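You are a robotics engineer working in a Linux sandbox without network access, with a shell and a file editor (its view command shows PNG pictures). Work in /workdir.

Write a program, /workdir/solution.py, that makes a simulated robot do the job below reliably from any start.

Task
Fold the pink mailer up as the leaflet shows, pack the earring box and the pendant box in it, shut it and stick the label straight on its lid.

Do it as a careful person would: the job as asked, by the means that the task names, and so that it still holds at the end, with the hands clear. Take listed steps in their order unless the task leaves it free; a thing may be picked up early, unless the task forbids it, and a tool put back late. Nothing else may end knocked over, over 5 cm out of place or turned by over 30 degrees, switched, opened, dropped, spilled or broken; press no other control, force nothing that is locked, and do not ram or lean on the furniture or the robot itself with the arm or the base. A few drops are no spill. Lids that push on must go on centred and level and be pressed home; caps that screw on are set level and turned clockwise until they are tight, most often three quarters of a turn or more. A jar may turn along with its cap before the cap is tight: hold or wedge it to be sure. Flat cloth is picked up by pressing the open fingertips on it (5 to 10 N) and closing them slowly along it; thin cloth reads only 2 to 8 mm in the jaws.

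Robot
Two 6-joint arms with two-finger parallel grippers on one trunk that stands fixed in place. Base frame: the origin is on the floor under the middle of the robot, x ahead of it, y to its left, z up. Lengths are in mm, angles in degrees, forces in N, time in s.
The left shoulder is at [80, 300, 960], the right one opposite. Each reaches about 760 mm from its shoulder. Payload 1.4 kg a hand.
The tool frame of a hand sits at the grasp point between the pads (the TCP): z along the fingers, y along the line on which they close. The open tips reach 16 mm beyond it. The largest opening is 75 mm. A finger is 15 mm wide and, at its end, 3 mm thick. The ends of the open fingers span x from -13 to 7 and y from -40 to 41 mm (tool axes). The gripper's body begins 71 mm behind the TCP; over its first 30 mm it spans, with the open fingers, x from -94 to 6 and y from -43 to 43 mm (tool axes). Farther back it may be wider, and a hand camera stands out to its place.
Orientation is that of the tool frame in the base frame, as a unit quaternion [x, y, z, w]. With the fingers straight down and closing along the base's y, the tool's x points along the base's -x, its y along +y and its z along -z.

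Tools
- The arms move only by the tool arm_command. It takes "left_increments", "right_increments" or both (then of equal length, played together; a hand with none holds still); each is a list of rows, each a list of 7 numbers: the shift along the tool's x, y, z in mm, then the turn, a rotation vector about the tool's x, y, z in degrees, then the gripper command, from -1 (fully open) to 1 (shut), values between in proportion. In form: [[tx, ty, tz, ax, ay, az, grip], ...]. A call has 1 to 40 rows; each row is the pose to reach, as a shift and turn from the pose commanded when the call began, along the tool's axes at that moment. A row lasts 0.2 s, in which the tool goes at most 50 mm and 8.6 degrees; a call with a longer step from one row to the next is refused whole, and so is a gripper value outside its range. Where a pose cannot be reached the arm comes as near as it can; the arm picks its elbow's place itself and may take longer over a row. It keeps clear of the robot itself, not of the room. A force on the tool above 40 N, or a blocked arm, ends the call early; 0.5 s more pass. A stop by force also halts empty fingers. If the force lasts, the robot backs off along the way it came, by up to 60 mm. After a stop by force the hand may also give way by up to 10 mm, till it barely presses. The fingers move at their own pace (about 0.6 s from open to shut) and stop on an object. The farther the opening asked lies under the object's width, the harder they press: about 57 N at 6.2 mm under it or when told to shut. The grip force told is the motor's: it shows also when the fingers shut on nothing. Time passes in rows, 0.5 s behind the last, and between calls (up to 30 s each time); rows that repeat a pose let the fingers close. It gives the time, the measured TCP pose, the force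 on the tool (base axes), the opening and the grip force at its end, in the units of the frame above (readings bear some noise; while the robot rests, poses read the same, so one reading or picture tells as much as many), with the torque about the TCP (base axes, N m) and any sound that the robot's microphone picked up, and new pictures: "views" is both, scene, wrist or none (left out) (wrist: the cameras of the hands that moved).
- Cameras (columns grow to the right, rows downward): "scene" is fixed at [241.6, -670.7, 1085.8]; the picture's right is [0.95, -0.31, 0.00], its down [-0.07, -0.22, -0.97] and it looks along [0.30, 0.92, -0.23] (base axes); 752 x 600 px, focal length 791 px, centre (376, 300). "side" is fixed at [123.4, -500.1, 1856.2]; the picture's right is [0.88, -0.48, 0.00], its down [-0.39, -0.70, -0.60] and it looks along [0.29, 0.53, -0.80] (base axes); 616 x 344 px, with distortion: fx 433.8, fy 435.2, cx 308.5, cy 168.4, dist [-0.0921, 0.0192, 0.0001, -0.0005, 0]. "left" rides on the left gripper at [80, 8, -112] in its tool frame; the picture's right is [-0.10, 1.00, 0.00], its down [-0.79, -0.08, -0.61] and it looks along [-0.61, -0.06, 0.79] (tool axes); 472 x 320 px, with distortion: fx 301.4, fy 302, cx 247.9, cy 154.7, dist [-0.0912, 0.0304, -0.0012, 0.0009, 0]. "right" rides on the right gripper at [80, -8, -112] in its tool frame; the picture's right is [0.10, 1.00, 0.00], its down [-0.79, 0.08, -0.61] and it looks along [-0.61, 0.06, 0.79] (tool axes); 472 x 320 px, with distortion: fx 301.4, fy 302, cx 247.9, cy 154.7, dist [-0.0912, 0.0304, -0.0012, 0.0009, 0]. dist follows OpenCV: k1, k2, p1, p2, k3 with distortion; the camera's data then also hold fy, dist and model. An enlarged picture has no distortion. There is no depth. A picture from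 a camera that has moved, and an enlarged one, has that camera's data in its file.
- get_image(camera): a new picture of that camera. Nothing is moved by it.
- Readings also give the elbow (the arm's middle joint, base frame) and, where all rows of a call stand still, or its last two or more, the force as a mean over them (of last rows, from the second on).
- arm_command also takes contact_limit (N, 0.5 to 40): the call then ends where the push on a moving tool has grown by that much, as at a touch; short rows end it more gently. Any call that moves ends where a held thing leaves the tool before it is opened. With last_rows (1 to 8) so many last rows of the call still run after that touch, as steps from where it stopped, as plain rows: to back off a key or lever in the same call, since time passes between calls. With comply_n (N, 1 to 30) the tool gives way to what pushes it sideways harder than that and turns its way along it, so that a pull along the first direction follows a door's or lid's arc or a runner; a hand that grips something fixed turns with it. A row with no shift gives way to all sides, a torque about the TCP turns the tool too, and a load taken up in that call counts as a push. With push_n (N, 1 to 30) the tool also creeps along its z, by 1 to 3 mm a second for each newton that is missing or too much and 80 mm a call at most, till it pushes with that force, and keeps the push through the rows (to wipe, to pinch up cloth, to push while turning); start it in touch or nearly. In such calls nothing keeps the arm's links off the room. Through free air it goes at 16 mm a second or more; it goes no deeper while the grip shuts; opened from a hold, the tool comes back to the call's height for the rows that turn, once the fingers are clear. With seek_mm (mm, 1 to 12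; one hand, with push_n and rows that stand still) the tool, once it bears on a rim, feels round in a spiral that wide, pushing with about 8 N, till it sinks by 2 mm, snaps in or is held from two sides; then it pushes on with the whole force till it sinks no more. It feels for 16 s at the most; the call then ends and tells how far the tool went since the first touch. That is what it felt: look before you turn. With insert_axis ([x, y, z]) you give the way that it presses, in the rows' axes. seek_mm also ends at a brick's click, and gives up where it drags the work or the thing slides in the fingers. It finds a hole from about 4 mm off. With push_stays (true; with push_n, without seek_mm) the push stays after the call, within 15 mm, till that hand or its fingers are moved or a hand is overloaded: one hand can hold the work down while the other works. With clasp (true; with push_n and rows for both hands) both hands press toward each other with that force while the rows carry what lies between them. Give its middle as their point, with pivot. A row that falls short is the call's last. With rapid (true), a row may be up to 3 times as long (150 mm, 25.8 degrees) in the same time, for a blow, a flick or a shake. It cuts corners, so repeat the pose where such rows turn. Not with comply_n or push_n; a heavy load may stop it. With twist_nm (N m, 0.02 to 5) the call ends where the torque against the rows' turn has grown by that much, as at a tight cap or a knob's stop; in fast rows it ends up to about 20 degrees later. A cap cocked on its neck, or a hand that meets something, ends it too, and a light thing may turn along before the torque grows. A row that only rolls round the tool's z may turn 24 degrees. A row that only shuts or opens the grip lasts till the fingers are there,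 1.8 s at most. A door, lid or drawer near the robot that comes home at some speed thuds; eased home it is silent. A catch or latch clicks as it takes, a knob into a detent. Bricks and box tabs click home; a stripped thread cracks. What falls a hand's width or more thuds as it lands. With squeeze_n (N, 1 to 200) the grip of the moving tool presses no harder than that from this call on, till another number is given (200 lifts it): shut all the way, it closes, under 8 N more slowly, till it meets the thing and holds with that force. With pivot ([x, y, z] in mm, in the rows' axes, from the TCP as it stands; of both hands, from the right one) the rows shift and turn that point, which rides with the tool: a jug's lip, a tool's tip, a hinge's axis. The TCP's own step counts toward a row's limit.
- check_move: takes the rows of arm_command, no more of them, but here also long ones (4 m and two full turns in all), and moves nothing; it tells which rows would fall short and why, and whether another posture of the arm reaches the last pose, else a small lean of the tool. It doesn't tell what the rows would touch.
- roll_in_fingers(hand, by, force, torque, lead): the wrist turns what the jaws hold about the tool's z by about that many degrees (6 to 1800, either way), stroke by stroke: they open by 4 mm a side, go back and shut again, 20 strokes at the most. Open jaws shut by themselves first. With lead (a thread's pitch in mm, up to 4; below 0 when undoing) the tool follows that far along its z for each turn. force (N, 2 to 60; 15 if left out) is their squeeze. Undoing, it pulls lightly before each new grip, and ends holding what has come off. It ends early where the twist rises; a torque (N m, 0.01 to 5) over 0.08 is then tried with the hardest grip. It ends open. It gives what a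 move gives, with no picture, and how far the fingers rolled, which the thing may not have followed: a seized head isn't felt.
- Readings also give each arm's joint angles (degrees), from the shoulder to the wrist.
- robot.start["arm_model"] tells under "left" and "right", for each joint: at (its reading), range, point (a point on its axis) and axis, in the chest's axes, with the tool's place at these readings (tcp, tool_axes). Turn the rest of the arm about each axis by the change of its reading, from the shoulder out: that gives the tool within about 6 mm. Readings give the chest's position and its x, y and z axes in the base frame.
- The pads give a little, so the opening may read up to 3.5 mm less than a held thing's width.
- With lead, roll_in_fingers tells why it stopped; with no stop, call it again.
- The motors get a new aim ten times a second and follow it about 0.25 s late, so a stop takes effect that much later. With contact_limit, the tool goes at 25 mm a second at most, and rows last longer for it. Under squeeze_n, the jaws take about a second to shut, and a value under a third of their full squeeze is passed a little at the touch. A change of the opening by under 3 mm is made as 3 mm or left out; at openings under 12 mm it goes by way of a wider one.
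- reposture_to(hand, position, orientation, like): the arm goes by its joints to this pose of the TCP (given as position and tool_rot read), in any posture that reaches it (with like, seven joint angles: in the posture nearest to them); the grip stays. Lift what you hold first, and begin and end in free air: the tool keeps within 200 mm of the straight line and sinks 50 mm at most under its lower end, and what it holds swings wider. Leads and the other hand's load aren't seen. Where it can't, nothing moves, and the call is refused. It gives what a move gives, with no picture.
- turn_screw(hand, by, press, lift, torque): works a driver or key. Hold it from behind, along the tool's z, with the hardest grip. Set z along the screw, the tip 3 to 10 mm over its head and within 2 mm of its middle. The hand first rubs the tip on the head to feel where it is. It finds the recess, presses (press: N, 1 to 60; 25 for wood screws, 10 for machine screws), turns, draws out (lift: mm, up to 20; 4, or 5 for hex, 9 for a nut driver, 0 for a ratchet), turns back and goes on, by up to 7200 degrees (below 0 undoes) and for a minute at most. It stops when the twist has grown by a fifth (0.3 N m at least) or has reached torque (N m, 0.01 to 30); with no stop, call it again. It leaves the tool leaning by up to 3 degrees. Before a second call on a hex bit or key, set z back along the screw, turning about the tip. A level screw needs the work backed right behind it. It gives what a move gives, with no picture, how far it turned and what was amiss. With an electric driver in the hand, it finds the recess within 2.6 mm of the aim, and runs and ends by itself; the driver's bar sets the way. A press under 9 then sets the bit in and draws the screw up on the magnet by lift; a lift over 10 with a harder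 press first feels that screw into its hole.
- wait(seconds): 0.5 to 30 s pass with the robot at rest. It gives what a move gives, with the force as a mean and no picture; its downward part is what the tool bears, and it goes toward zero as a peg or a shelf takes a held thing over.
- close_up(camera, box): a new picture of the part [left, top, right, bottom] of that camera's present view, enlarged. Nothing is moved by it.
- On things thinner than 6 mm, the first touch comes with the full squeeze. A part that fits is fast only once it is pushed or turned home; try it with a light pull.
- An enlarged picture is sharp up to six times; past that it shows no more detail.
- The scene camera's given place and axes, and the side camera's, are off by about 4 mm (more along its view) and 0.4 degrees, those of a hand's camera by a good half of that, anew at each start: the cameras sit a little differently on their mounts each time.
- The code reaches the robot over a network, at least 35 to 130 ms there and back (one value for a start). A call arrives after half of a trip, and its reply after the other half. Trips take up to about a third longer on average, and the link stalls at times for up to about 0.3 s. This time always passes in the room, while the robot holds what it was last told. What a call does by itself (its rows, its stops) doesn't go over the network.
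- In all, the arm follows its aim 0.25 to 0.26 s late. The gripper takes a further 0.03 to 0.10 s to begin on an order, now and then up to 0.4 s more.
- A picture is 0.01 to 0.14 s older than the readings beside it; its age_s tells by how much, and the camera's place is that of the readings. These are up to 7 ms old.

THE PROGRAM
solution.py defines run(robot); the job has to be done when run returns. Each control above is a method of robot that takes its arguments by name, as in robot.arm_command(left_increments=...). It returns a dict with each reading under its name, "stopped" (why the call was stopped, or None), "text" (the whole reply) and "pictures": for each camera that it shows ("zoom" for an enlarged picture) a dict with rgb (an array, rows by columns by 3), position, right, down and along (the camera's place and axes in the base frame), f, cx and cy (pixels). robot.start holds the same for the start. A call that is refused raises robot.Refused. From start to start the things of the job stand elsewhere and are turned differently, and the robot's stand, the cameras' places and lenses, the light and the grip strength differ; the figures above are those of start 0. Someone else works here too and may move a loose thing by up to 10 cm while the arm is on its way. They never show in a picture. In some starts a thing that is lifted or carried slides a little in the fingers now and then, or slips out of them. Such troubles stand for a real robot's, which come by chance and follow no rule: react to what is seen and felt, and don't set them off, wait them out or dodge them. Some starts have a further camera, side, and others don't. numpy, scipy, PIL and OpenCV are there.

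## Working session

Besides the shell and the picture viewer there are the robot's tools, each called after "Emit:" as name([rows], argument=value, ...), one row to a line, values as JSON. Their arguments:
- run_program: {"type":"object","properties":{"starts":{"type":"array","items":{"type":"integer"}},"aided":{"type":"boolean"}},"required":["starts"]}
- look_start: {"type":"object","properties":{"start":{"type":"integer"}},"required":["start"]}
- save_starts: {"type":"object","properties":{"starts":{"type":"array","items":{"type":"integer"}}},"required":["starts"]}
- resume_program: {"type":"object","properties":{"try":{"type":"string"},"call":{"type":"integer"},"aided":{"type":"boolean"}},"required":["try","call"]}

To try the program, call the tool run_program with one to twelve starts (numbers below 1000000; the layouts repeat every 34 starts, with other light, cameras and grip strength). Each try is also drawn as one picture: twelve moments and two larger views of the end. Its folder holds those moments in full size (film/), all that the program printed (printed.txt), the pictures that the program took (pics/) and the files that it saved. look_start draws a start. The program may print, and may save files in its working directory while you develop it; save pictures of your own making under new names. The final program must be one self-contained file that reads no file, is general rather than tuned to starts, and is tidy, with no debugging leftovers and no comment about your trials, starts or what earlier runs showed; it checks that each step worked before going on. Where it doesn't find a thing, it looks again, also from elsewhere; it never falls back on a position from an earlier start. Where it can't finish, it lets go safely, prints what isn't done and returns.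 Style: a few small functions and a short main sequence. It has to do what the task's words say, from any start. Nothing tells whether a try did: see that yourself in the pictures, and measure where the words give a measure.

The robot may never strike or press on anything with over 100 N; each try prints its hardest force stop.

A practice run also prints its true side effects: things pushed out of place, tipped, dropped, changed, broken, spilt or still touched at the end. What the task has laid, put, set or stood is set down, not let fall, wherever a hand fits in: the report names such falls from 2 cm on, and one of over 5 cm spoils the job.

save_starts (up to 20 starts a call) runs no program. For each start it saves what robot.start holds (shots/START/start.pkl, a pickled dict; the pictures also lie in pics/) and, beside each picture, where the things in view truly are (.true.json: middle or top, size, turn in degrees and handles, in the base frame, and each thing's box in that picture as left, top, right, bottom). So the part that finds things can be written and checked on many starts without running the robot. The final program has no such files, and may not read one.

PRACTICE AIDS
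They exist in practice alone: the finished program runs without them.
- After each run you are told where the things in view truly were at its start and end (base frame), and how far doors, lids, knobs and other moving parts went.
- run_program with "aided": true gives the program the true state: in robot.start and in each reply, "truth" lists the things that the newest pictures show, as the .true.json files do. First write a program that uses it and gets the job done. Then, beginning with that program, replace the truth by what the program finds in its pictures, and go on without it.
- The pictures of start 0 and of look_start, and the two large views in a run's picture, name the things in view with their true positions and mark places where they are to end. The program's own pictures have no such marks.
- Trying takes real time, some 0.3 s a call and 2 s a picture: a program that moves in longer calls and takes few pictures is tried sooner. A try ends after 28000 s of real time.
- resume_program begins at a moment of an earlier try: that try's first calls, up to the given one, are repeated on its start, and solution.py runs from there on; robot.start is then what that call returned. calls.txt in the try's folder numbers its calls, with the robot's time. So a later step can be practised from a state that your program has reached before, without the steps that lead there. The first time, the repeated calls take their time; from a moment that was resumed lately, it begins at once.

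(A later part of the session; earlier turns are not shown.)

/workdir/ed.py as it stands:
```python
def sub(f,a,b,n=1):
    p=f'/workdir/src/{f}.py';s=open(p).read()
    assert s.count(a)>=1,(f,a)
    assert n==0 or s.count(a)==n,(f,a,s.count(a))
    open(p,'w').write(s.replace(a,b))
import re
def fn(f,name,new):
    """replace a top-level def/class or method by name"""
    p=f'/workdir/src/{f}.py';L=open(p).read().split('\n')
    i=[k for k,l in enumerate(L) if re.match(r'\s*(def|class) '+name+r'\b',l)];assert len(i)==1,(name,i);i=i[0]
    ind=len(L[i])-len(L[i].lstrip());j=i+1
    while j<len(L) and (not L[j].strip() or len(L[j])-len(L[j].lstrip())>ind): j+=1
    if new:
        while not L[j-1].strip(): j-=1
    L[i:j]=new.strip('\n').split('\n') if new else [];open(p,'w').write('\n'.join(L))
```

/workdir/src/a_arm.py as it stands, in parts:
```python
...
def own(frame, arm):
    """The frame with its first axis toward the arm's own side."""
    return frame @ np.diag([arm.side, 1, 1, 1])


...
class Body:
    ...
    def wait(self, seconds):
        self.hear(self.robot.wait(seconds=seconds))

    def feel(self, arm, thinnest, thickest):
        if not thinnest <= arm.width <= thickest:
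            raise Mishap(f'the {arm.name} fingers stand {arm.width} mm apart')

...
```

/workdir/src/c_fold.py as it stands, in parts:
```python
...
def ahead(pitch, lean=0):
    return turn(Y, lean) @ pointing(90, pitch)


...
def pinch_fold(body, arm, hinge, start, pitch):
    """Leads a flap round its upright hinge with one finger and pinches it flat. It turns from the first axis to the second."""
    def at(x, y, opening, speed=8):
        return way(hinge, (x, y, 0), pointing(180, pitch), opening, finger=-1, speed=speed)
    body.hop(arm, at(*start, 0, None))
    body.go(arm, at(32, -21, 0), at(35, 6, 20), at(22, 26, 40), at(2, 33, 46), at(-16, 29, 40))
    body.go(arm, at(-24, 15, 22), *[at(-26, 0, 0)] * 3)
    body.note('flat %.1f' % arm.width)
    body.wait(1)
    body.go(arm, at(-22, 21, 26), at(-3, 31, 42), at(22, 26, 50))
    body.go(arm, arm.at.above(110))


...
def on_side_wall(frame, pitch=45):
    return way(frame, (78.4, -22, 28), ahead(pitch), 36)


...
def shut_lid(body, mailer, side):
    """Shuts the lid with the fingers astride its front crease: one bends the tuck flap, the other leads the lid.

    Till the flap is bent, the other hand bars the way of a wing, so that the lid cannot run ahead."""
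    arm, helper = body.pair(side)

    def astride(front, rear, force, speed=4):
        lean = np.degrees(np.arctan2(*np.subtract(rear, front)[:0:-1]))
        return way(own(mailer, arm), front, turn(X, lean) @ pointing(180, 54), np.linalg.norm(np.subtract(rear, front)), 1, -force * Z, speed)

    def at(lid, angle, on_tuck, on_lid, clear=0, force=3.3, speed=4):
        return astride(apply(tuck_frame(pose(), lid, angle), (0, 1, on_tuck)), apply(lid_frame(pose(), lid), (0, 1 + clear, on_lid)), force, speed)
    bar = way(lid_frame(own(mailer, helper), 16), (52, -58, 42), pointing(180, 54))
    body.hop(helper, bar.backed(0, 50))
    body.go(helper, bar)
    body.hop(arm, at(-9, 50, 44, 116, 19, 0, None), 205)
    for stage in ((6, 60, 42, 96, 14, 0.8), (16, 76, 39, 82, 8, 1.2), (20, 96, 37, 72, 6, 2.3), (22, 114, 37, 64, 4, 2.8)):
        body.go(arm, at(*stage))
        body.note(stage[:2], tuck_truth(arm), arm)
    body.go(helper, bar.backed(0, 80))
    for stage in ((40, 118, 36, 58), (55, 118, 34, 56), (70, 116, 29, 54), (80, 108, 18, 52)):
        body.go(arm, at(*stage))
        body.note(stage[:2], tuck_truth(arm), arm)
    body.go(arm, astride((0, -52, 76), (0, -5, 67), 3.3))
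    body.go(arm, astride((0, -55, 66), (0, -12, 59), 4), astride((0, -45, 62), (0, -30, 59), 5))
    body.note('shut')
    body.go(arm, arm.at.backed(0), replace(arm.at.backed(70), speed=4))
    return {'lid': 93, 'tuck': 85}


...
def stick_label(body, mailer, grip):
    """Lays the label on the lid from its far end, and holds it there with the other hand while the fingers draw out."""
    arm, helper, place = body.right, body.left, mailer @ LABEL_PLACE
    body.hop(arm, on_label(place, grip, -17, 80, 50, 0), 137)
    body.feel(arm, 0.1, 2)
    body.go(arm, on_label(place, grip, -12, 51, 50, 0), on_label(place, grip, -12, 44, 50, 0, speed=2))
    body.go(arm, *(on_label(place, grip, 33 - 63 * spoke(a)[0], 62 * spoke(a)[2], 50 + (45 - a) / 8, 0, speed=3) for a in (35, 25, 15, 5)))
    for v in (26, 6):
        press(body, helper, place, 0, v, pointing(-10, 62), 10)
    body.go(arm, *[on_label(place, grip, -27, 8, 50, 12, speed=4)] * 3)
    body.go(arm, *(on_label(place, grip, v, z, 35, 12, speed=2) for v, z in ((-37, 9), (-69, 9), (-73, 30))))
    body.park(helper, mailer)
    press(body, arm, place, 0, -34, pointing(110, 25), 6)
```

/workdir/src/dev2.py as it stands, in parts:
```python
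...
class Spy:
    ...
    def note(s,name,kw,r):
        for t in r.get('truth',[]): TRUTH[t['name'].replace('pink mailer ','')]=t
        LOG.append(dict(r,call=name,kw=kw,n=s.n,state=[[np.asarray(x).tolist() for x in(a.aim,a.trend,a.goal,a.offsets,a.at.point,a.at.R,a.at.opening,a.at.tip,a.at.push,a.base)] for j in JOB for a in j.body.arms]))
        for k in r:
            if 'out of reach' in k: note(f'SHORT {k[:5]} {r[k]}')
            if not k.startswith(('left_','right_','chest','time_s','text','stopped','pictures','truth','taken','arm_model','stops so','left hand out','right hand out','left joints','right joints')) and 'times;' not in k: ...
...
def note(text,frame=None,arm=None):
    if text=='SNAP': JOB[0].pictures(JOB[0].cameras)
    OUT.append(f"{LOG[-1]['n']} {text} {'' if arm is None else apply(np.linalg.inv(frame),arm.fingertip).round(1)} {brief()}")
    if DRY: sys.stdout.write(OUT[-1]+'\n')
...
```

```bash
cd /workdir; python ns.py 088
```

```text
== 088_start0 47 calibrated 0.93 | 62 stopped in row 5 (left hand): the held thing left the tool; the commanded pose is now t | 346 stopped in row 8 (right hand): the held thing left the tool; the commanded pose is now | 365 stick the label on: the right fingers stand 0.0 mm apart | 422 stick the label on: the label is not clear to see | 423 unreachable left [269. 149. 987.] [30. 17. 83. 89. 87. 20.] -1 | 466 stick the label on: the label is not clear to see | 466 GAVE UP stick the label on
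== 088_start1 47 calibrated 0.97 | 153 crease the other back ear: the pictures do not show it done | 180 crease the other back ear: the pictures do not show it done | 207 crease the other back ear: the pictures do not show it done | 207 GAVE UP crease the other back ear
runs/088_start11 no notes
== 088_start13 47 calibrated 0.94 | 69 crease a back ear: the pictures do not show it done | 128 fold a front ear in: the pictures do not show it done | 280 pack the pendant box: the left fingers stand 0.0 mm apart | 284 unreachable left [595. 267. 847.] [-3. 65. 33. 79. 57. -82.] -0 | 429 DONE
== 088_start2 47 calibrated 0.93 | 277 pack the earring box: the earring box is not clear to see | 280 unreachable right [269. -149. 990.] [30. 14. 86. 88. 87. 20.] 1 | 318 pack the earring box: the earring box is not clear to see | 321 unreachable right [269. -149. 990.] [30. 14. 86. 88. 87. 20.] 1 | 359 pack the earring box: the earring box is not clear to see | 359 GAVE UP pack the earring box
== 088_start20 47 calibrated 0.96 | 330 stopped in row 16 (left hand): the held thing left the tool; the commanded pose is now | 331 stopped in row 6 (left hand): the held thing left the tool; the commanded pose is now  | 333 stopped in row 11 (left hand): the held thing left the tool; the commanded pose is now | 351 shut the lid: the mailer is not clear to see | 352 !! heard thud, thud, thud | 352 unreachable left [268. 150. 979.] [29. 17. 85. 87. 87. 19.] 1 | 373 shut the lid: the mailer is not clear to see | 374 unreachable left [268. 150. 979.] [29. 17. 85. 87. 87. 19.] 1 | 395 shut the lid: the mailer is not clear to see | 395 GAVE UP shut the lid
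== 088_start24 47 calibrated 0.96 | 57 unreachable left [401. 256. 820.] [20. 51. 74. 94. 122. 116.] 0 | 60 put the pendant box aside: the left fingers stand 0.0 mm apart | 61 unreachable left [406. 245. 795.] [22. 57. 71. 94. 122. 123.] 0 | 75 put the pendant box aside: the left fingers stand 0.0 mm apart | 76 unreachable left [384. 228. 825.] [27. 48. 79. 93. 124. 121.] 1 | 89 put the pendant box aside: the left fingers stand 0.0 mm apart | 89 GAVE UP put the pendant box aside
== 088_start29 47 calibrated 0.97 | 393 stick the label on: the right fingers stand 0.0 mm apart | 402 unreachable right [502. -33. 883.] [32. 62. 30. 74. 91. 8.] -3 | 404 unreachable right [502. -33. 883.] [32. 62. 30. 74. 91. 8.] -3 | 427 stick the label on: the right fingers stand 0.0 mm apart | 428 unreachable left [266. 150. 970.] [29. 17. 87. 84. 87. 19.] 1 | 436 unreachable right [501. -32. 883.] [32. 61. 32. 73. 91. 7.] -1 | 438 unreachable right [503. -30. 883.] [32. 64. 26. 76. 91. 8.] -6 | 471 stick the label on: the label is not clear to see | 471 GAVE UP stick the label on
== 088_start4 47 calibrated 0.96 | 213 roll the other side wall: the pictures do not show it done | 251 roll the other side wall: the pictures do not show it done | 289 roll the other side wall: the pictures do not show it done | 289 GAVE UP roll the other side wall
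== 088_start5 47 calibrated 0.94 | 329 stopped in row 15 (right hand): the held thing left the tool; the commanded pose is no | 348 shut the lid: the mailer is not clear to see | 349 unreachable left [269. 149. 987.] [29. 15. 86. 88. 87. 19.] 1 | 351 !! heard thud, thud, thud | 352 unreachable left [269. 149. 990.] [29. 15. 85. 89. 87. 19.] 0 | 370 shut the lid: the mailer is not clear to see | 371 unreachable left [269. 149. 987.] [29. 15. 86. 88. 87. 19.] 1 | 392 shut the lid: the mailer is not clear to see | 392 GAVE UP shut the lid
== 088_start6 47 calibrated 0.91 | 117 stand the front wall up: the pictures do not show it done | 422 DONE
== 088_start8 47 calibrated 0.91 | 69 crease a back ear: the pictures do not show it done | 113 stand the front wall up: the right fingers stand 0.0 mm apart | 124 stand the front wall up: the right fingers stand 0.0 mm apart | 135 stand the front wall up: the right fingers stand 0.2 mm apart | 135 GAVE UP stand the front wall up
```

```bash
cd /workdir && for s in 5 20 0 6 13 29; do echo "== $s"; sed -n '/fold a lid wing/,/ shut  /p' runs/088_start$s/notes.txt | grep -v "room here\|slide\|err" | sed 's/fit pink [0-9]* [0-9]*//; s/stopped in row.*one/STOP/; s/  */ /g' | head -24 | cut -d' ' -f2- | tr '\n' '|' | cut -c1-760; echo; done; cat runs/088_start11/printed.txt | tail -5; tail -3 runs/088_start11/calls.txt
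```

```text
== 5
fold a lid wing 0.00 [1] |flat 4.8 B90 rW172|rW96|fold a lid wing 0.00 [-1] |flat 4.5 lW172 M401,-10,-88|lW96|fold the tuck flap 0.00 [-1] |tuck bent B86 Lid-36 Tk100 M405,-9,-89|B90 Lid-2 Tk50|shut the lid 0.00 [1] |(6, 60) [ 3.2 1.8 29.2] Lid10 Tk53|(16, 76) [ 2.5 1.5 43.9] Tk84|(20, 96) [ 3.8 0.8 45. ] Lid14 Tk100|(22, 114) [ 5. 0.8 43.7] Tk118 M407,-8,-92|(40, 118) [ 5.1 -1.3 53.7] Lid19 Tk132 M394,-8,-93|(55, 118) [ 3.6 2. 51.5] Lid34 M396,-8,-90|(70, 116) [ 2.3 1.2 37.5] Lid65 Tk129 M399,-8,-88|(80, 108) [ 3.2 0.9 31.4] Lid69 Tk124 M405,-6,-89|shut Lid42 Tk157 M412,7,-90|

== 20
fold a lid wing 0.00 [1] |flat 4.8 rW172|rW96|fold a lid wing 0.00 [-1] |flat 4.4 lW172|lW96 M414,-7,-84|fold the tuck flap 0.00 [-1] |tuck bent B86 Lid-35 Tk100 M417,-6,-85|B90 Lid-2 Tk50|shut the lid 0.00 [-1] |(6, 60) [ 2.2 1. 31.1] Lid10 Tk54|(16, 76) [ 0.5 0.5 43.4] Lid14 Tk80|(20, 96) [ 2. 0.4 45.5] Tk101|(22, 114) [ 3.3 1.4 47. ] Tk121 M415,-6,-80|(40, 118) [ 4. 1.8 48.6] Lid27 Tk132 M411,-7,-81|(55, 118) [ 2.7 2.4 43.9] Lid45|(70, 116) [ 3.8 3. 34.2] Lid67 Tk127|(80, 108) [ 4.1 3.7 30.8] Tk121 M419,-9,-81|shut Lid60 Tk137 M433,-27,-84|

== 0
fold a lid wing 0.00 [1] |flat 4.1 B90 rW172|rW96|fold a lid wing 0.00 [-1] |flat 4.4 lW172 M410,36,-93|lW96|fold the tuck flap 0.00 [-1] |tuck bent B86 Lid-32 Tk97 M414,36,-95|B90 Lid-0 Tk49|shut the lid 0.00 [1] |(6, 60) [ 3.3 1.9 29.5] Lid10 Tk52|(16, 76) [ 2.2 1.4 42.1] Lid13 Tk80|(20, 96) [ 4.3 1.1 46.6] Tk103|(22, 114) [ 3.8 2. 43.2] Lid16 Tk115|STOP Lid34 Tk122|(40, 118) [ 3.3 1.4 40.6] |(55, 118) [ 2.4 2.4 32.9] Lid55 Tk119|(70, 116) [ 3.1 3.3 25.2] Lid74 Tk115|(80, 108) [ 4.5 2.5 17.8] Lid80 Tk104 M418,36,-98|shut Lid91 Tk88|

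== 6
fold a lid wing 0.00 [1] |flat 4.8 rW172 M376,-49,-81|rW96|fold a lid wing 0.14 [-1] |flat 4.4 lW172|lW96 M379,-48,-81|fold the tuck flap 0.00 [-1] |tuck bent Lid-37 Tk101|Lid-2 Tk50|shut the lid 0.00 [-1] |(6, 60) [ 0.4 1.8 29.7] Lid9 Tk53|(16, 76) [-0.2 0.6 42. ] B91 Lid13 Tk79|(20, 96) [ 2.3 -0.3 46. ] Tk102|(22, 114) [ 2.2 -0.2 45. ] Tk118 M380,-47,-78|(40, 118) [ 2.8 0.1 46.5] Lid30 Tk128|(55, 118) [ 2.9 0.2 41.6] Lid48|(70, 116) [ 3.3 1.7 31.1] Lid70 Tk123|(80, 108) [ 2.6 0.6 23.4] Lid76 Tk112|shut Lid92 Tk88 M384,-48,-79|

== 13
fold a lid wing 0.00 [1] |flat 4.5 rW172|rW96 M475,-88,-94|fold a lid wing 0.00 [-1] |flat 4.3 lW172|lW96|M418,-18,-89|fold the tuck flap 0.00 [-1] |tuck bent B86 Lid-36 Tk100|B90 Lid-2 Tk50|shut the lid 0.09 [-1] |(6, 60) [ 1.4 2.6 29. ] Lid11 Tk55|(16, 76) [ 0.2 1.5 43.2] Tk83|(20, 96) [ 1.3 0.8 46. ] Lid14 Tk100|(22, 114) [ 2.6 0.5 45.5] Tk115 M420,-18,-86|(40, 118) [ 2.6 0.9 43.1] Lid32 Tk126|(55, 118) [ 3.6 1.9 35.3] Lid54 Tk122|(70, 116) [ 2.5 3. 29.3] Lid70 Tk119 M417,-17,-85|(80, 108) [ 3.4 2.7 22.7] Lid76 Tk112 M423,-18,-85|shut Lid91 Tk88 M426,-18,-86|

== 29
fold a lid wing 0.00 [1] |flat 4.7 B90 rW172 M479,-68,-91|rW96|fold a lid wing 0.06 [-1] |flat 4.3 lW172|lW96 M482,-66,-90|rW88 M480,52,-70|fold the tuck flap 0.00 [-1] |tuck bent B86 Lid-35 Tk100 M484,54,-70|B90 Lid-1 Tk50|shut the lid 0.00 [-1] |(6, 60) [ 0.5 0.4 33.9] Lid8 Tk58|(16, 76) [ 1.3 1.3 50.1] Tk88|(20, 96) [ 2.5 0.9 50. ] Lid12 Tk105|(22, 114) [ 3.5 3.2 48.2] Tk121 rW92 M486,53,-66|(40, 118) [ 3.6 2.3 45.2] Lid29 Tk127|(55, 118) [ 3.4 2.7 36.7] Lid52 Tk122|(70, 116) [ 4.7 2.3 27.5] Lid72 Tk118|(80, 108) [ 4. 2.4 19.7] Lid78 Tk109|shut Lid92 Tk88 M492,54,-66|

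45 50.7 s arm_command
46 50.7 s get_image
47 50.8 s get_image
```

```bash
cd /workdir && python - <<'E'
from ed import *
sub('c_fold',"""    body.note('flat %.1f' % arm.width)
    body.wait(1)
""","""    body.note('flat %.1f' % arm.width)
""")
sub('c_fold',"own(mailer, helper), 16), (52, -58, 42)","own(mailer, helper), 22), (52, -58, 42)")
sub('c_fold',"(22, 114, 37, 64, 4, 2.8)","(23, 109, 37, 64, 3, 2.8)")
sub('c_fold',"((40, 118, 36, 58), (55, 118, 34, 56), (70, 116, 29, 54), (80, 108, 18, 52))","((40, 111, 35, 59), (55, 115, 33, 56), (70, 114, 28, 54), (80, 107, 18, 52))")
sub('c_fold',"(78.4, -22, 28), ahead(pitch), 36)","(78.4, 25 * np.tan(np.radians(pitch)) - 50, 33), ahead(pitch), 36)")
sub('c_fold',"    body.feel(arm, 0.1, 2)\n","")
E
for s in 0 1 2 4 5 6 8 13 20 29; do echo -n "$s: "; grep -E "^[0-9]+ (crease a|edge|pried|held|under|flat \[)" runs/088_start$s/notes.txt | sed 's/  */ /g; s/crease a back ear//; s/ M[0-9,-]*//; s/ [lr][FOTIW]E\?-\?[0-9]*//g; s/\.[0-9]\?\([] ]\)/\1/g' | cut -d' ' -f2- | head -13 | tr '\n' '|' | cut -c1-420; echo; done
```

```text
0:  0.00 [-1, 32, 1, 1, 25, 36, 42] |edge [45 -0 -0] |pried [37 -0 27] lBE35|flat [-35 -2 5] lBE172|held 0 [76 39 1] |under [54 -1 3] F5 lBE96|flat [-43 1 15] F156 lBE91|under [45 3 5] rBE15|flat [-33 -3 5 ] rBE172|under [114 2 7]|under [112 1 7]|

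1:  0.00 [1, 22, 1, 1, 25, 36, 42] |edge [46 0 1 ] |pried [34 1 34] rBE44|flat [-33 -1 5] rBE172|held 1 [77 41 2] rBE90|under [54 -1 3] F5 rBE95|flat [-43 0 14] F156 rBE91|under [44 1 5] lBE21|flat [-35 -4 4] lBE172|under [37 -0 8] |flat [-36 -4 4] lBE172|under [38 1 9] |flat [-35 -5 4] lBE172|

2:  0.00 [1, 22, 1, 1, 25, 36, 42] |edge [45 -0 -0] |pried [33 -0 32] rBE24|flat [-34 -2 5] rBE172|held 1 [77 40 1] rBE90|under [53 1 6] F8 rBE96|flat [-43 -2 12] F159 rBE91|under [45 1 4] lBE18|flat [-33 -2 5] lBE172|under [113 0 6]|under [114 2 9] B87|

4:  0.00 [-1, 22, 1, 1, 25, 36, 42] |edge [47 0 -0] |pried [36 -0 30] lBE40|flat [-35 -3 4] lBE172|held 0 [77 37 0] lBE90|under [55 2 6] F7 lBE97|flat [-36 -1 14] F151 lBE91|under [43 1 5] rBE10|flat [-33 -5 4] rBE172|under [114 1 6]|under [112 0 6]|under [109 0 7]|under [109 0 6] |

5:  0.00 [-1, 22, 1, 1, 25, 36, 42] |edge [46 -2 -1] |pried [31 0 31] lBE16|flat [-33 -4 4 ] lBE172|held 0 [78 38 0] lBE90|under [54 -1 4] F4 lBE96|flat [-36 0 13] F148 lBE92|under [44 -0 6] F92 rBE13|flat [-34 -3 2] rBE172|under [114 1 5]|under [113 2 8]|

6:  0.00 [-1, 22, 1, 1, 25, 36, 42] |edge [46 -1 0] |pried [35 -0 31] lBE40|flat [-33 -3 5] lBE172|held 0 [78 40 1] |under [53 -0 5] F4 lBE94|flat [ 25 -13 -0] F8 B3|held 0 [77 40 2] |under [50 1 5]|flat [-41 -0 15] F155|under [42 2 8] rBE19|flat [-35 -3 5] rBE172|under [117 -0 4] B85 lBE88|

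8:  0.17 [-1, 42, -1, 1, -140, 104, 49] |edge [42 -3 -2]|pried [10 1 26]|flat [-32 -10 -0] |: the pictures do not show it done | 0.17 [-1, 42, -1, 1, -140, 104, 49] |edge [46 -1 -2] |pried [30 1 33] rBE50|flat [-33 -6 3] rBE172|held 0 [74 36 2] rBE75|held 0 [74 38 3]|held 0 [73 38 3] |

13:  0.00 [-1, 22, 1, 1, 25, 36, 42] |edge [45 -1 -0] |pried [11 2 26 ] lBE5|flat [-35 -10 -0] |: the pictures do not show it done | 0.00 [-1, 22, 1, 1, 25, 36, 42] |edge [47 -1 -0] |pried [32 -1 34] lBE52|flat [-36 -5 4 ] lBE172|held 0 [77 38 0] lBE90|under [53 3 6] F6 lBE97|flat [-37 -2 11] F156 lBE91|under [44 0 4] rBE22|

20:  0.00 [1, 22, 1, 1, 25, 36, 42] |edge [47 -0 1] |pried [34 1 34] rBE44|flat [-34 -3 6] rBE172|held 0 [77 38 2] rBE90|under [54 -0 5] F4 rBE94|flat [-52 2 20] F152 rBE91|under [43 4 11] lBE17|flat [-34 -4 3] lBE172|under [116 1 5]|under [114 1 6]|

29:  0.00 [-1, 22, 1, 1, 25, 36, 42] |edge [47 -1 1] |pried [35 -0 33] lBE43|flat [-34 -4 6] lBE172|held 1 [78 40 3] lBE90|under [55 0 5] F5 B3 lBE95|flat [-42 0 17] F152 B0 lBE91|under [45 2 8] F92 rBE17|flat [-35 -4 5] rBE172|under [116 3 8]|under [115 1 8]|
```

```bash
cd /workdir && ls && wc -l src/*.py && cat src/a_arm.py
```

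```text
build.py
cal0.py
cal1.py
cal2.py
col.py
dry.py
dry2.py
e10.py
e11.py
e12.py
e13.py
e14.py
e15.py
e16.py
e17.py
e8.py
e9.py
ed.py
err.py
g1.py
geo.py
geo0.py
hand.py
last.sh
lay.py
lg.py
mk.sh
mont.py
ns.py
old
opt1.py
opt2.py
opt3.py
ov.py
pics
pv.py
rect.py
rooms.py
runs
shape.py
shots
solution.py
src
start0
state.py
summ.py
t1.py
t2.py
t3.py
t4.py
t5.py
tips.py
tr.py
tucksim.py
v
w1.py
w2.py
w3.py
w4.py
w5.py
w6.py
w7.py
x1.py
  304 src/a_arm.py
  338 src/b_see.py
   53 src/base0.py
  315 src/c_fold.py
  149 src/d_plan.py
   36 src/dev0.py
   28 src/dev1.py
   71 src/dev2.py
  280 src/e_job.py
 1574 total
import re
from copy import copy
from dataclasses import dataclass, field, replace
from functools import cached_property, partial
from itertools import product, takewhile

import cv2
import numpy as np
from scipy import ndimage, sparse
from scipy.optimize import least_squares
from scipy.sparse.csgraph import dijkstra
from scipy.spatial import cKDTree
from scipy.spatial.transform import Rotation

HANDS = ('left', 'right')
TABLE = 740.0
X, Y, Z = np.eye(3)
JOINTS = [0, 1, 3, 4, 5, 6]
STIFFNESS = np.array([80, 80, 80, 10, 10, 10.0])
FRICTION_LAG = np.array([0.25, 1.1, 0.75, 0.9, 0.7, 0.75])
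STRAIGHT_ELBOW = 33
WRIST = np.array([-44.05, 0, -166.3])
SHOULDER, UPPER_ARM, FOREARM, WRIST_LINK, WRIST_MOTOR = 40.9 + 20j, 264, 245 + 60j, 74, 74 - 70j
SAG = np.array([0, 0.2, 0.25, 0, 0, 0])
BACKLASH = np.array([0.19, 0.04, 0.02, 0.1, 0.1, 0.08])
DROOP = np.array([0, 0.0012, 0.001, 0.0043, 0.006, 0.002])
HAND_MIDDLE = np.array([-30, 0, -90])


class Mishap(Exception):
    """Something did not go as meant."""


def unit(v):
    v = np.asarray(v, float)
    return v / np.linalg.norm(v, axis=-1, keepdims=True)


def turn(axis, degrees):
    return cv2.Rodrigues(np.asarray(axis, float) * np.radians(degrees))[0]


def turn_of(R):
    return Rotation.from_matrix(R[:3, :3]).as_rotvec(degrees=True)


def pose(position=(0, 0, 0), R=np.eye(3)):
    T = np.eye(4)
    T[:3, :3], T[:3, 3] = R, position
    return T


def lying(x, y, yaw, height=0):
    return pose((x, y, TABLE + height), turn(Z, yaw))


def place_of(frame):
    return np.array([*frame[:2, 3], np.degrees(np.arctan2(frame[1, 0], frame[0, 0]))])


def nudge(change):
    return pose(change[:3], turn(change[3:], 1))


def own(frame, arm):
    """The frame with its first axis toward the arm's own side."""
    return frame @ np.diag([arm.side, 1, 1, 1])


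def inverse(T):
    return pose(-T[:3, :3].T @ T[:3, 3], T[:3, :3].T)


def apply(T, points):
    return np.asarray(points, float) @ T[:3, :3].T + T[:3, 3]


def shifted(T, shift):
    return pose(T[:3, 3] + shift, T[:3, :3])


def between(A, B, t):
    return pose(A[:3, 3] * (1 - t) + B[:3, 3] * t, A[:3, :3] @ turn(turn_of(inverse(A) @ B), t))


def apart(A, B):
    return np.linalg.norm(A[:3, 3] - B[:3, 3]), np.linalg.norm(turn_of(inverse(A) @ B))


def pointing(heading, pitch, roll=0):
    """Tool axes with the fingers raised by pitch from straight down toward heading."""
    return turn(Z, heading) @ turn(Y, -pitch) @ np.diag([-1.0, 1, -1]) @ turn(Z, roll)


@dataclass
class Way:
    """A waypoint: the point tip of the tool lies at point and pushes with push. speed is in mm a row, None for brisk."""
    point: np.ndarray
    R: np.ndarray
    opening: float
    tip: np.ndarray
    push: np.ndarray = field(default_factory=lambda: np.zeros(3))
    speed: float = None

    @property
    def tool(self):
        return pose(self.point - self.R @ self.tip, self.R)

    def backed(self, up, back=0):
        """The waypoint so far above this one and back along the fingers, with no push."""
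        return replace(self, point=self.point + up * Z - back * self.R[:, 2], push=np.zeros(3), speed=None)

    def above(self, height):
        return self.backed(max(0, TABLE + height - self.point[2]))

    def carried(self, motion, **changes):
        return replace(self, point=apply(motion, self.point), R=motion[:3, :3] @ self.R, **changes)


def way(frame, point, R, opening=0, finger=0, push=(0, 0, 0), speed=None):
    """A waypoint of a fingertip, given in a frame. In a mirrored frame it is the mirror image."""
    flip = np.sign(np.linalg.det(frame))
    return Way(apply(frame, point), frame[:3, :3] @ R @ np.diag([1, flip, 1]), opening,
               np.array([6.5, flip * finger * opening / 2, 16]), frame[:3, :3] @ push, speed)


class Arm:
    """One arm's kinematics, with the errors of its joints' zeros (offsets) and of its mounting (base)."""

    def __init__(self, name, start):
        model, chest = start['arm_model'][name], np.array(start['chest position'])
        self.name = name
        self.side = 1 if name == 'right' else -1
        self.zero = np.array(model['at'])[JOINTS]
        self.points = np.array(model['point'])[JOINTS] + chest
        self.axes = unit(np.array(model['axis'])[JOINTS])
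        self.low, self.high = np.array(model['range'])[JOINTS].T
        self.low[2] = STRAIGHT_ELBOW
        self.tool = pose(np.array(model['tcp']) + chest, Rotation.from_matrix(np.transpose(model['tool_axes'])).as_matrix())
        self.offsets, self.base = np.zeros(6), np.eye(4)
        self.read(start)
        self.aim, self.trend = self.joints, np.zeros(6)
        self.start_afresh(min(75.0, self.width))

    def read(self, reply):
        self.joints = np.array(reply[self.name + '_joint angles'])[JOINTS]
        self.width = reply[self.name + '_width']

    def start_afresh(self, opening):
        self.goal = self.links + self.offsets
        self.at = Way(self.pose[:3, 3], self.pose[:3, :3], opening, np.zeros(3))

    def droop(self, joints):
        T, points, axes = self.chain(joints)
        return -DROOP * np.cross(axes, apply(T, HAND_MIDDLE) - points)[:, 2]

    @property
    def links(self):
        """The joint angles as read, with what the gears give."""
        return self.joints + self.droop(self.joints) + BACKLASH * np.tanh(5 * (self.joints - self.aim))

    @property
    def pose(self):
        return self.forward(self.links + self.offsets)

    @property
    def fingertip(self):
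        return apply(self.pose, self.at.tip)

    def chain(self, joints):
        R, t, points, axes = self.base[:3, :3], self.base[:3, 3], np.empty((6, 3)), np.empty((6, 3))
        for i, angle in enumerate(joints - self.zero):
            points[i], axes[i] = R @ self.points[i] + t, R @ self.axes[i]
            R = R @ turn(self.axes[i], angle)
            t = points[i] - R @ self.points[i]
        return pose(t, R) @ self.tool, points, axes

    def forward(self, joints):
        return self.chain(joints)[0]

    def solve(self, tools):
        """The true joint angles for tool poses, and how many degrees they keep from their limits."""
        tools = inverse(self.base) @ tools
        x, y, z = np.moveaxis(tools[..., :3, :] @ (*WRIST, 1) - self.points[0], -1, 0)
        heading = np.arctan2(y, x)
        level = np.moveaxis(tools[..., 0, :3] + 1j * tools[..., 1, :3], -1, 0) * np.exp(-1j * heading)
        pitch = np.arctan2(-level[2].real, -tools[..., 2, 2])
        side, roll = -np.arcsin(level[2].imag), np.arctan2(level[0].imag, level[1].imag)
        span = z + 1j * np.hypot(x, y) - SHOULDER + WRIST_LINK * np.exp(1j * pitch)
        bend = np.arccos(np.clip((abs(span) ** 2 - UPPER_ARM ** 2 - abs(FOREARM) ** 2) / (2 * UPPER_ARM * abs(FOREARM)), -1, 1))
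        shoulder = np.angle(span / (UPPER_ARM + abs(FOREARM) * np.exp(1j * bend)))
        elbow = bend + np.angle(FOREARM)
        joints = np.degrees(np.stack([self.side * heading, shoulder, elbow, pitch - shoulder - elbow + np.pi,
                                      self.side * side + np.pi / 2, self.side * roll], -1))
        return joints, np.minimum(joints - self.offsets - self.low, self.high + self.offsets - joints).min(-1)

    def forearm(self, joints):
        """Points from the elbow to the wrist's motor."""
        heading, shoulder, elbow, wrist = np.exp(1j * np.radians(np.moveaxis(joints[..., None, :4] * (self.side, 1, 1, 1), -1, 0)))
        beyond = FOREARM.conjugate() * np.array([0.4, 0.6, 0.8, 1, 1]) + wrist * WRIST_MOTOR * np.array([0, 0, 0, 0, 1])
        span = SHOULDER + shoulder * (UPPER_ARM + elbow * beyond)
        return apply(self.base, self.points[0] + np.stack([span.imag * heading.real, span.imag * heading.imag, span.real], -1))

    def rows(self, start, end):
        """The rows between two waypoints. The tip goes straight and the hand turns as the joints would."""
        first, last = self.solve(np.array([start.tool, end.tool]))[0]
        size = max(np.linalg.norm(end.point - apply(start.tool, end.tip)), 0.5 * abs(end.opening - start.opening))
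        least = max(apart(start.tool, end.tool)[1] / 4.5, abs(last - first).max() / 8, np.linalg.norm(end.push - start.push) / 2.5)
        if end.speed:
            shares = np.linspace(0, 1, int(max(size / end.speed, least)) + 2)
        else:
            shares = 0.5 - 0.5 * np.cos(np.linspace(0, np.pi, int(max(0.9 * np.sqrt(size), size / 23, least)) + 2))
        return [Way(start.point + t * (end.point - start.point), self.forward(first + t * (last - first))[:3, :3],
                    start.opening + t * (end.opening - start.opening), start.tip + t * (end.tip - start.tip),
                    start.push + t * (end.push - start.push)) for t in shares[1:-1]] + [end]

    def aim_for(self, joints, row):
        """The joint command that takes the soft, sticky arm to the true angles joints with the row's push."""
        self.trend = np.clip(self.trend + (joints - self.goal) / 0.1, -1, 1)
        self.goal, self.at = joints, row
        T, points, axes = self.chain(joints)
        give = np.degrees(np.cross(axes, apply(T, row.tip) - points) @ row.push / 1000 / STIFFNESS)
        give /= max(1, *np.divide(apart(T, self.forward(joints + give)), (70, 13)))
        aim = joints - self.offsets - self.droop(joints) + (FRICTION_LAG + BACKLASH) * self.trend - SAG + give
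        return np.r_[np.clip(aim, self.low + 0.5, self.high - 0.5), row.opening]

    def follow(self, ways):
        for end in ways:
            for row in self.rows(self.at, end):
                joints, room = self.solve(row.tool)
                if room < 1:
                    unreachable(self, row, joints, room)
                yield self.aim_for(joints, row)


class Body:
    def __init__(self, robot):
        self.robot = robot
        self.left, self.right = self.arms = [Arm(hand, robot.start) for hand in HANDS]
        self.clicks = 0

    def hear(self, reply):
        for arm in self.arms:
            arm.read(reply)
        self.clicks += 'click' in reply.get('heard', '')
        return reply['stopped']

    def send(self, aims, **options):
        """Plays rows of joint commands and openings, by arm."""
        rows = {arm: [np.r_[arm.aim, aims[arm][0][6]]] for arm in aims}
        for k in range(max(map(len, aims.values()))):
            ends = {arm: (rows[arm][-1], aim[min(k, len(aim) - 1)]) for arm, aim in aims.items()}
            size = max(max(np.divide(apart(arm.forward(a[:6]), arm.forward(b[:6])), (44, 7.6))) for arm, (a, b) in ends.items())
            for arm in aims:
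                rows[arm] += list(np.linspace(*ends[arm], int(size) + 2)[1:])
        for first in range(1, max(map(len, rows.values())), 40):
            call = {}
            for arm in aims:
                part, back = rows[arm][first:first + 40], inverse(arm.forward(arm.aim))
                steps = [(back @ arm.forward(row[:6]), np.clip(1 - row[6] / 37.5, -1, 1)) for row in part]
                call[arm.name + '_increments'] = [np.r_[T[:3, 3], turn_of(T), grip].tolist() for T, grip in steps]
                arm.aim = part[-1][:6]
            if stop := self.hear(self.robot.arm_command(**call, **options)):
                return self.after_stop(stop, {arm: rows[arm][first:] for arm in aims}, options)

    def after_stop(self, stop, rows, options):
        """Card that flicks off a finger ends a call just as a lost load does. The move goes on; the fingers' width tells which it was."""
        note(stop)
        rest = {arm: [np.r_[arm.aim, arm.at.opening]] for arm in self.arms}
        for arm in self.arms:
            arm.aim = arm.joints
        if slip := re.search(r'row (\d+).*held thing', stop):
            return self.send({**rest, **{arm: rows[arm][int(slip[1]) - 1:] for arm in rows}}, **options)
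        for arm in self.arms:
            arm.trend = np.zeros(6)
            arm.start_afresh(arm.at.opening)
        raise Mishap(stop)

    def go(self, arm, *ways, **options):
        self.send({arm: list(arm.follow(ways))}, **options)

    def together(self, frame, point, R):
        """Both arms at once, to mirrored waypoints."""
        self.send({arm: list(arm.follow([way(own(frame, arm), point, R)])) for arm in self.arms})

    def hop(self, arm, end, height=110):
        """Over everything to a waypoint."""
        self.go(arm, replace(arm.at, push=np.zeros(3)), arm.at.above(height), end.above(height), end)

    def park(self, arm, mailer):
        """To the place beside the mailer from where the hand's camera sees all of it."""
        frame = lying(*np.clip(mailer[:2, 3], (390, -90), (500, 110)), -90)
        self.hop(arm, way(own(frame, arm), (240, -80, 150), pointing(122, 38)))

    def wait(self, seconds):
        self.hear(self.robot.wait(seconds=seconds))

    def feel(self, arm, thinnest, thickest):
        if not thinnest <= arm.width <= thickest:
            raise Mishap(f'the {arm.name} fingers stand {arm.width} mm apart')

    def pair(self, side):
        """The arm of a side and the other one."""
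        return self.arms[::-side]
```

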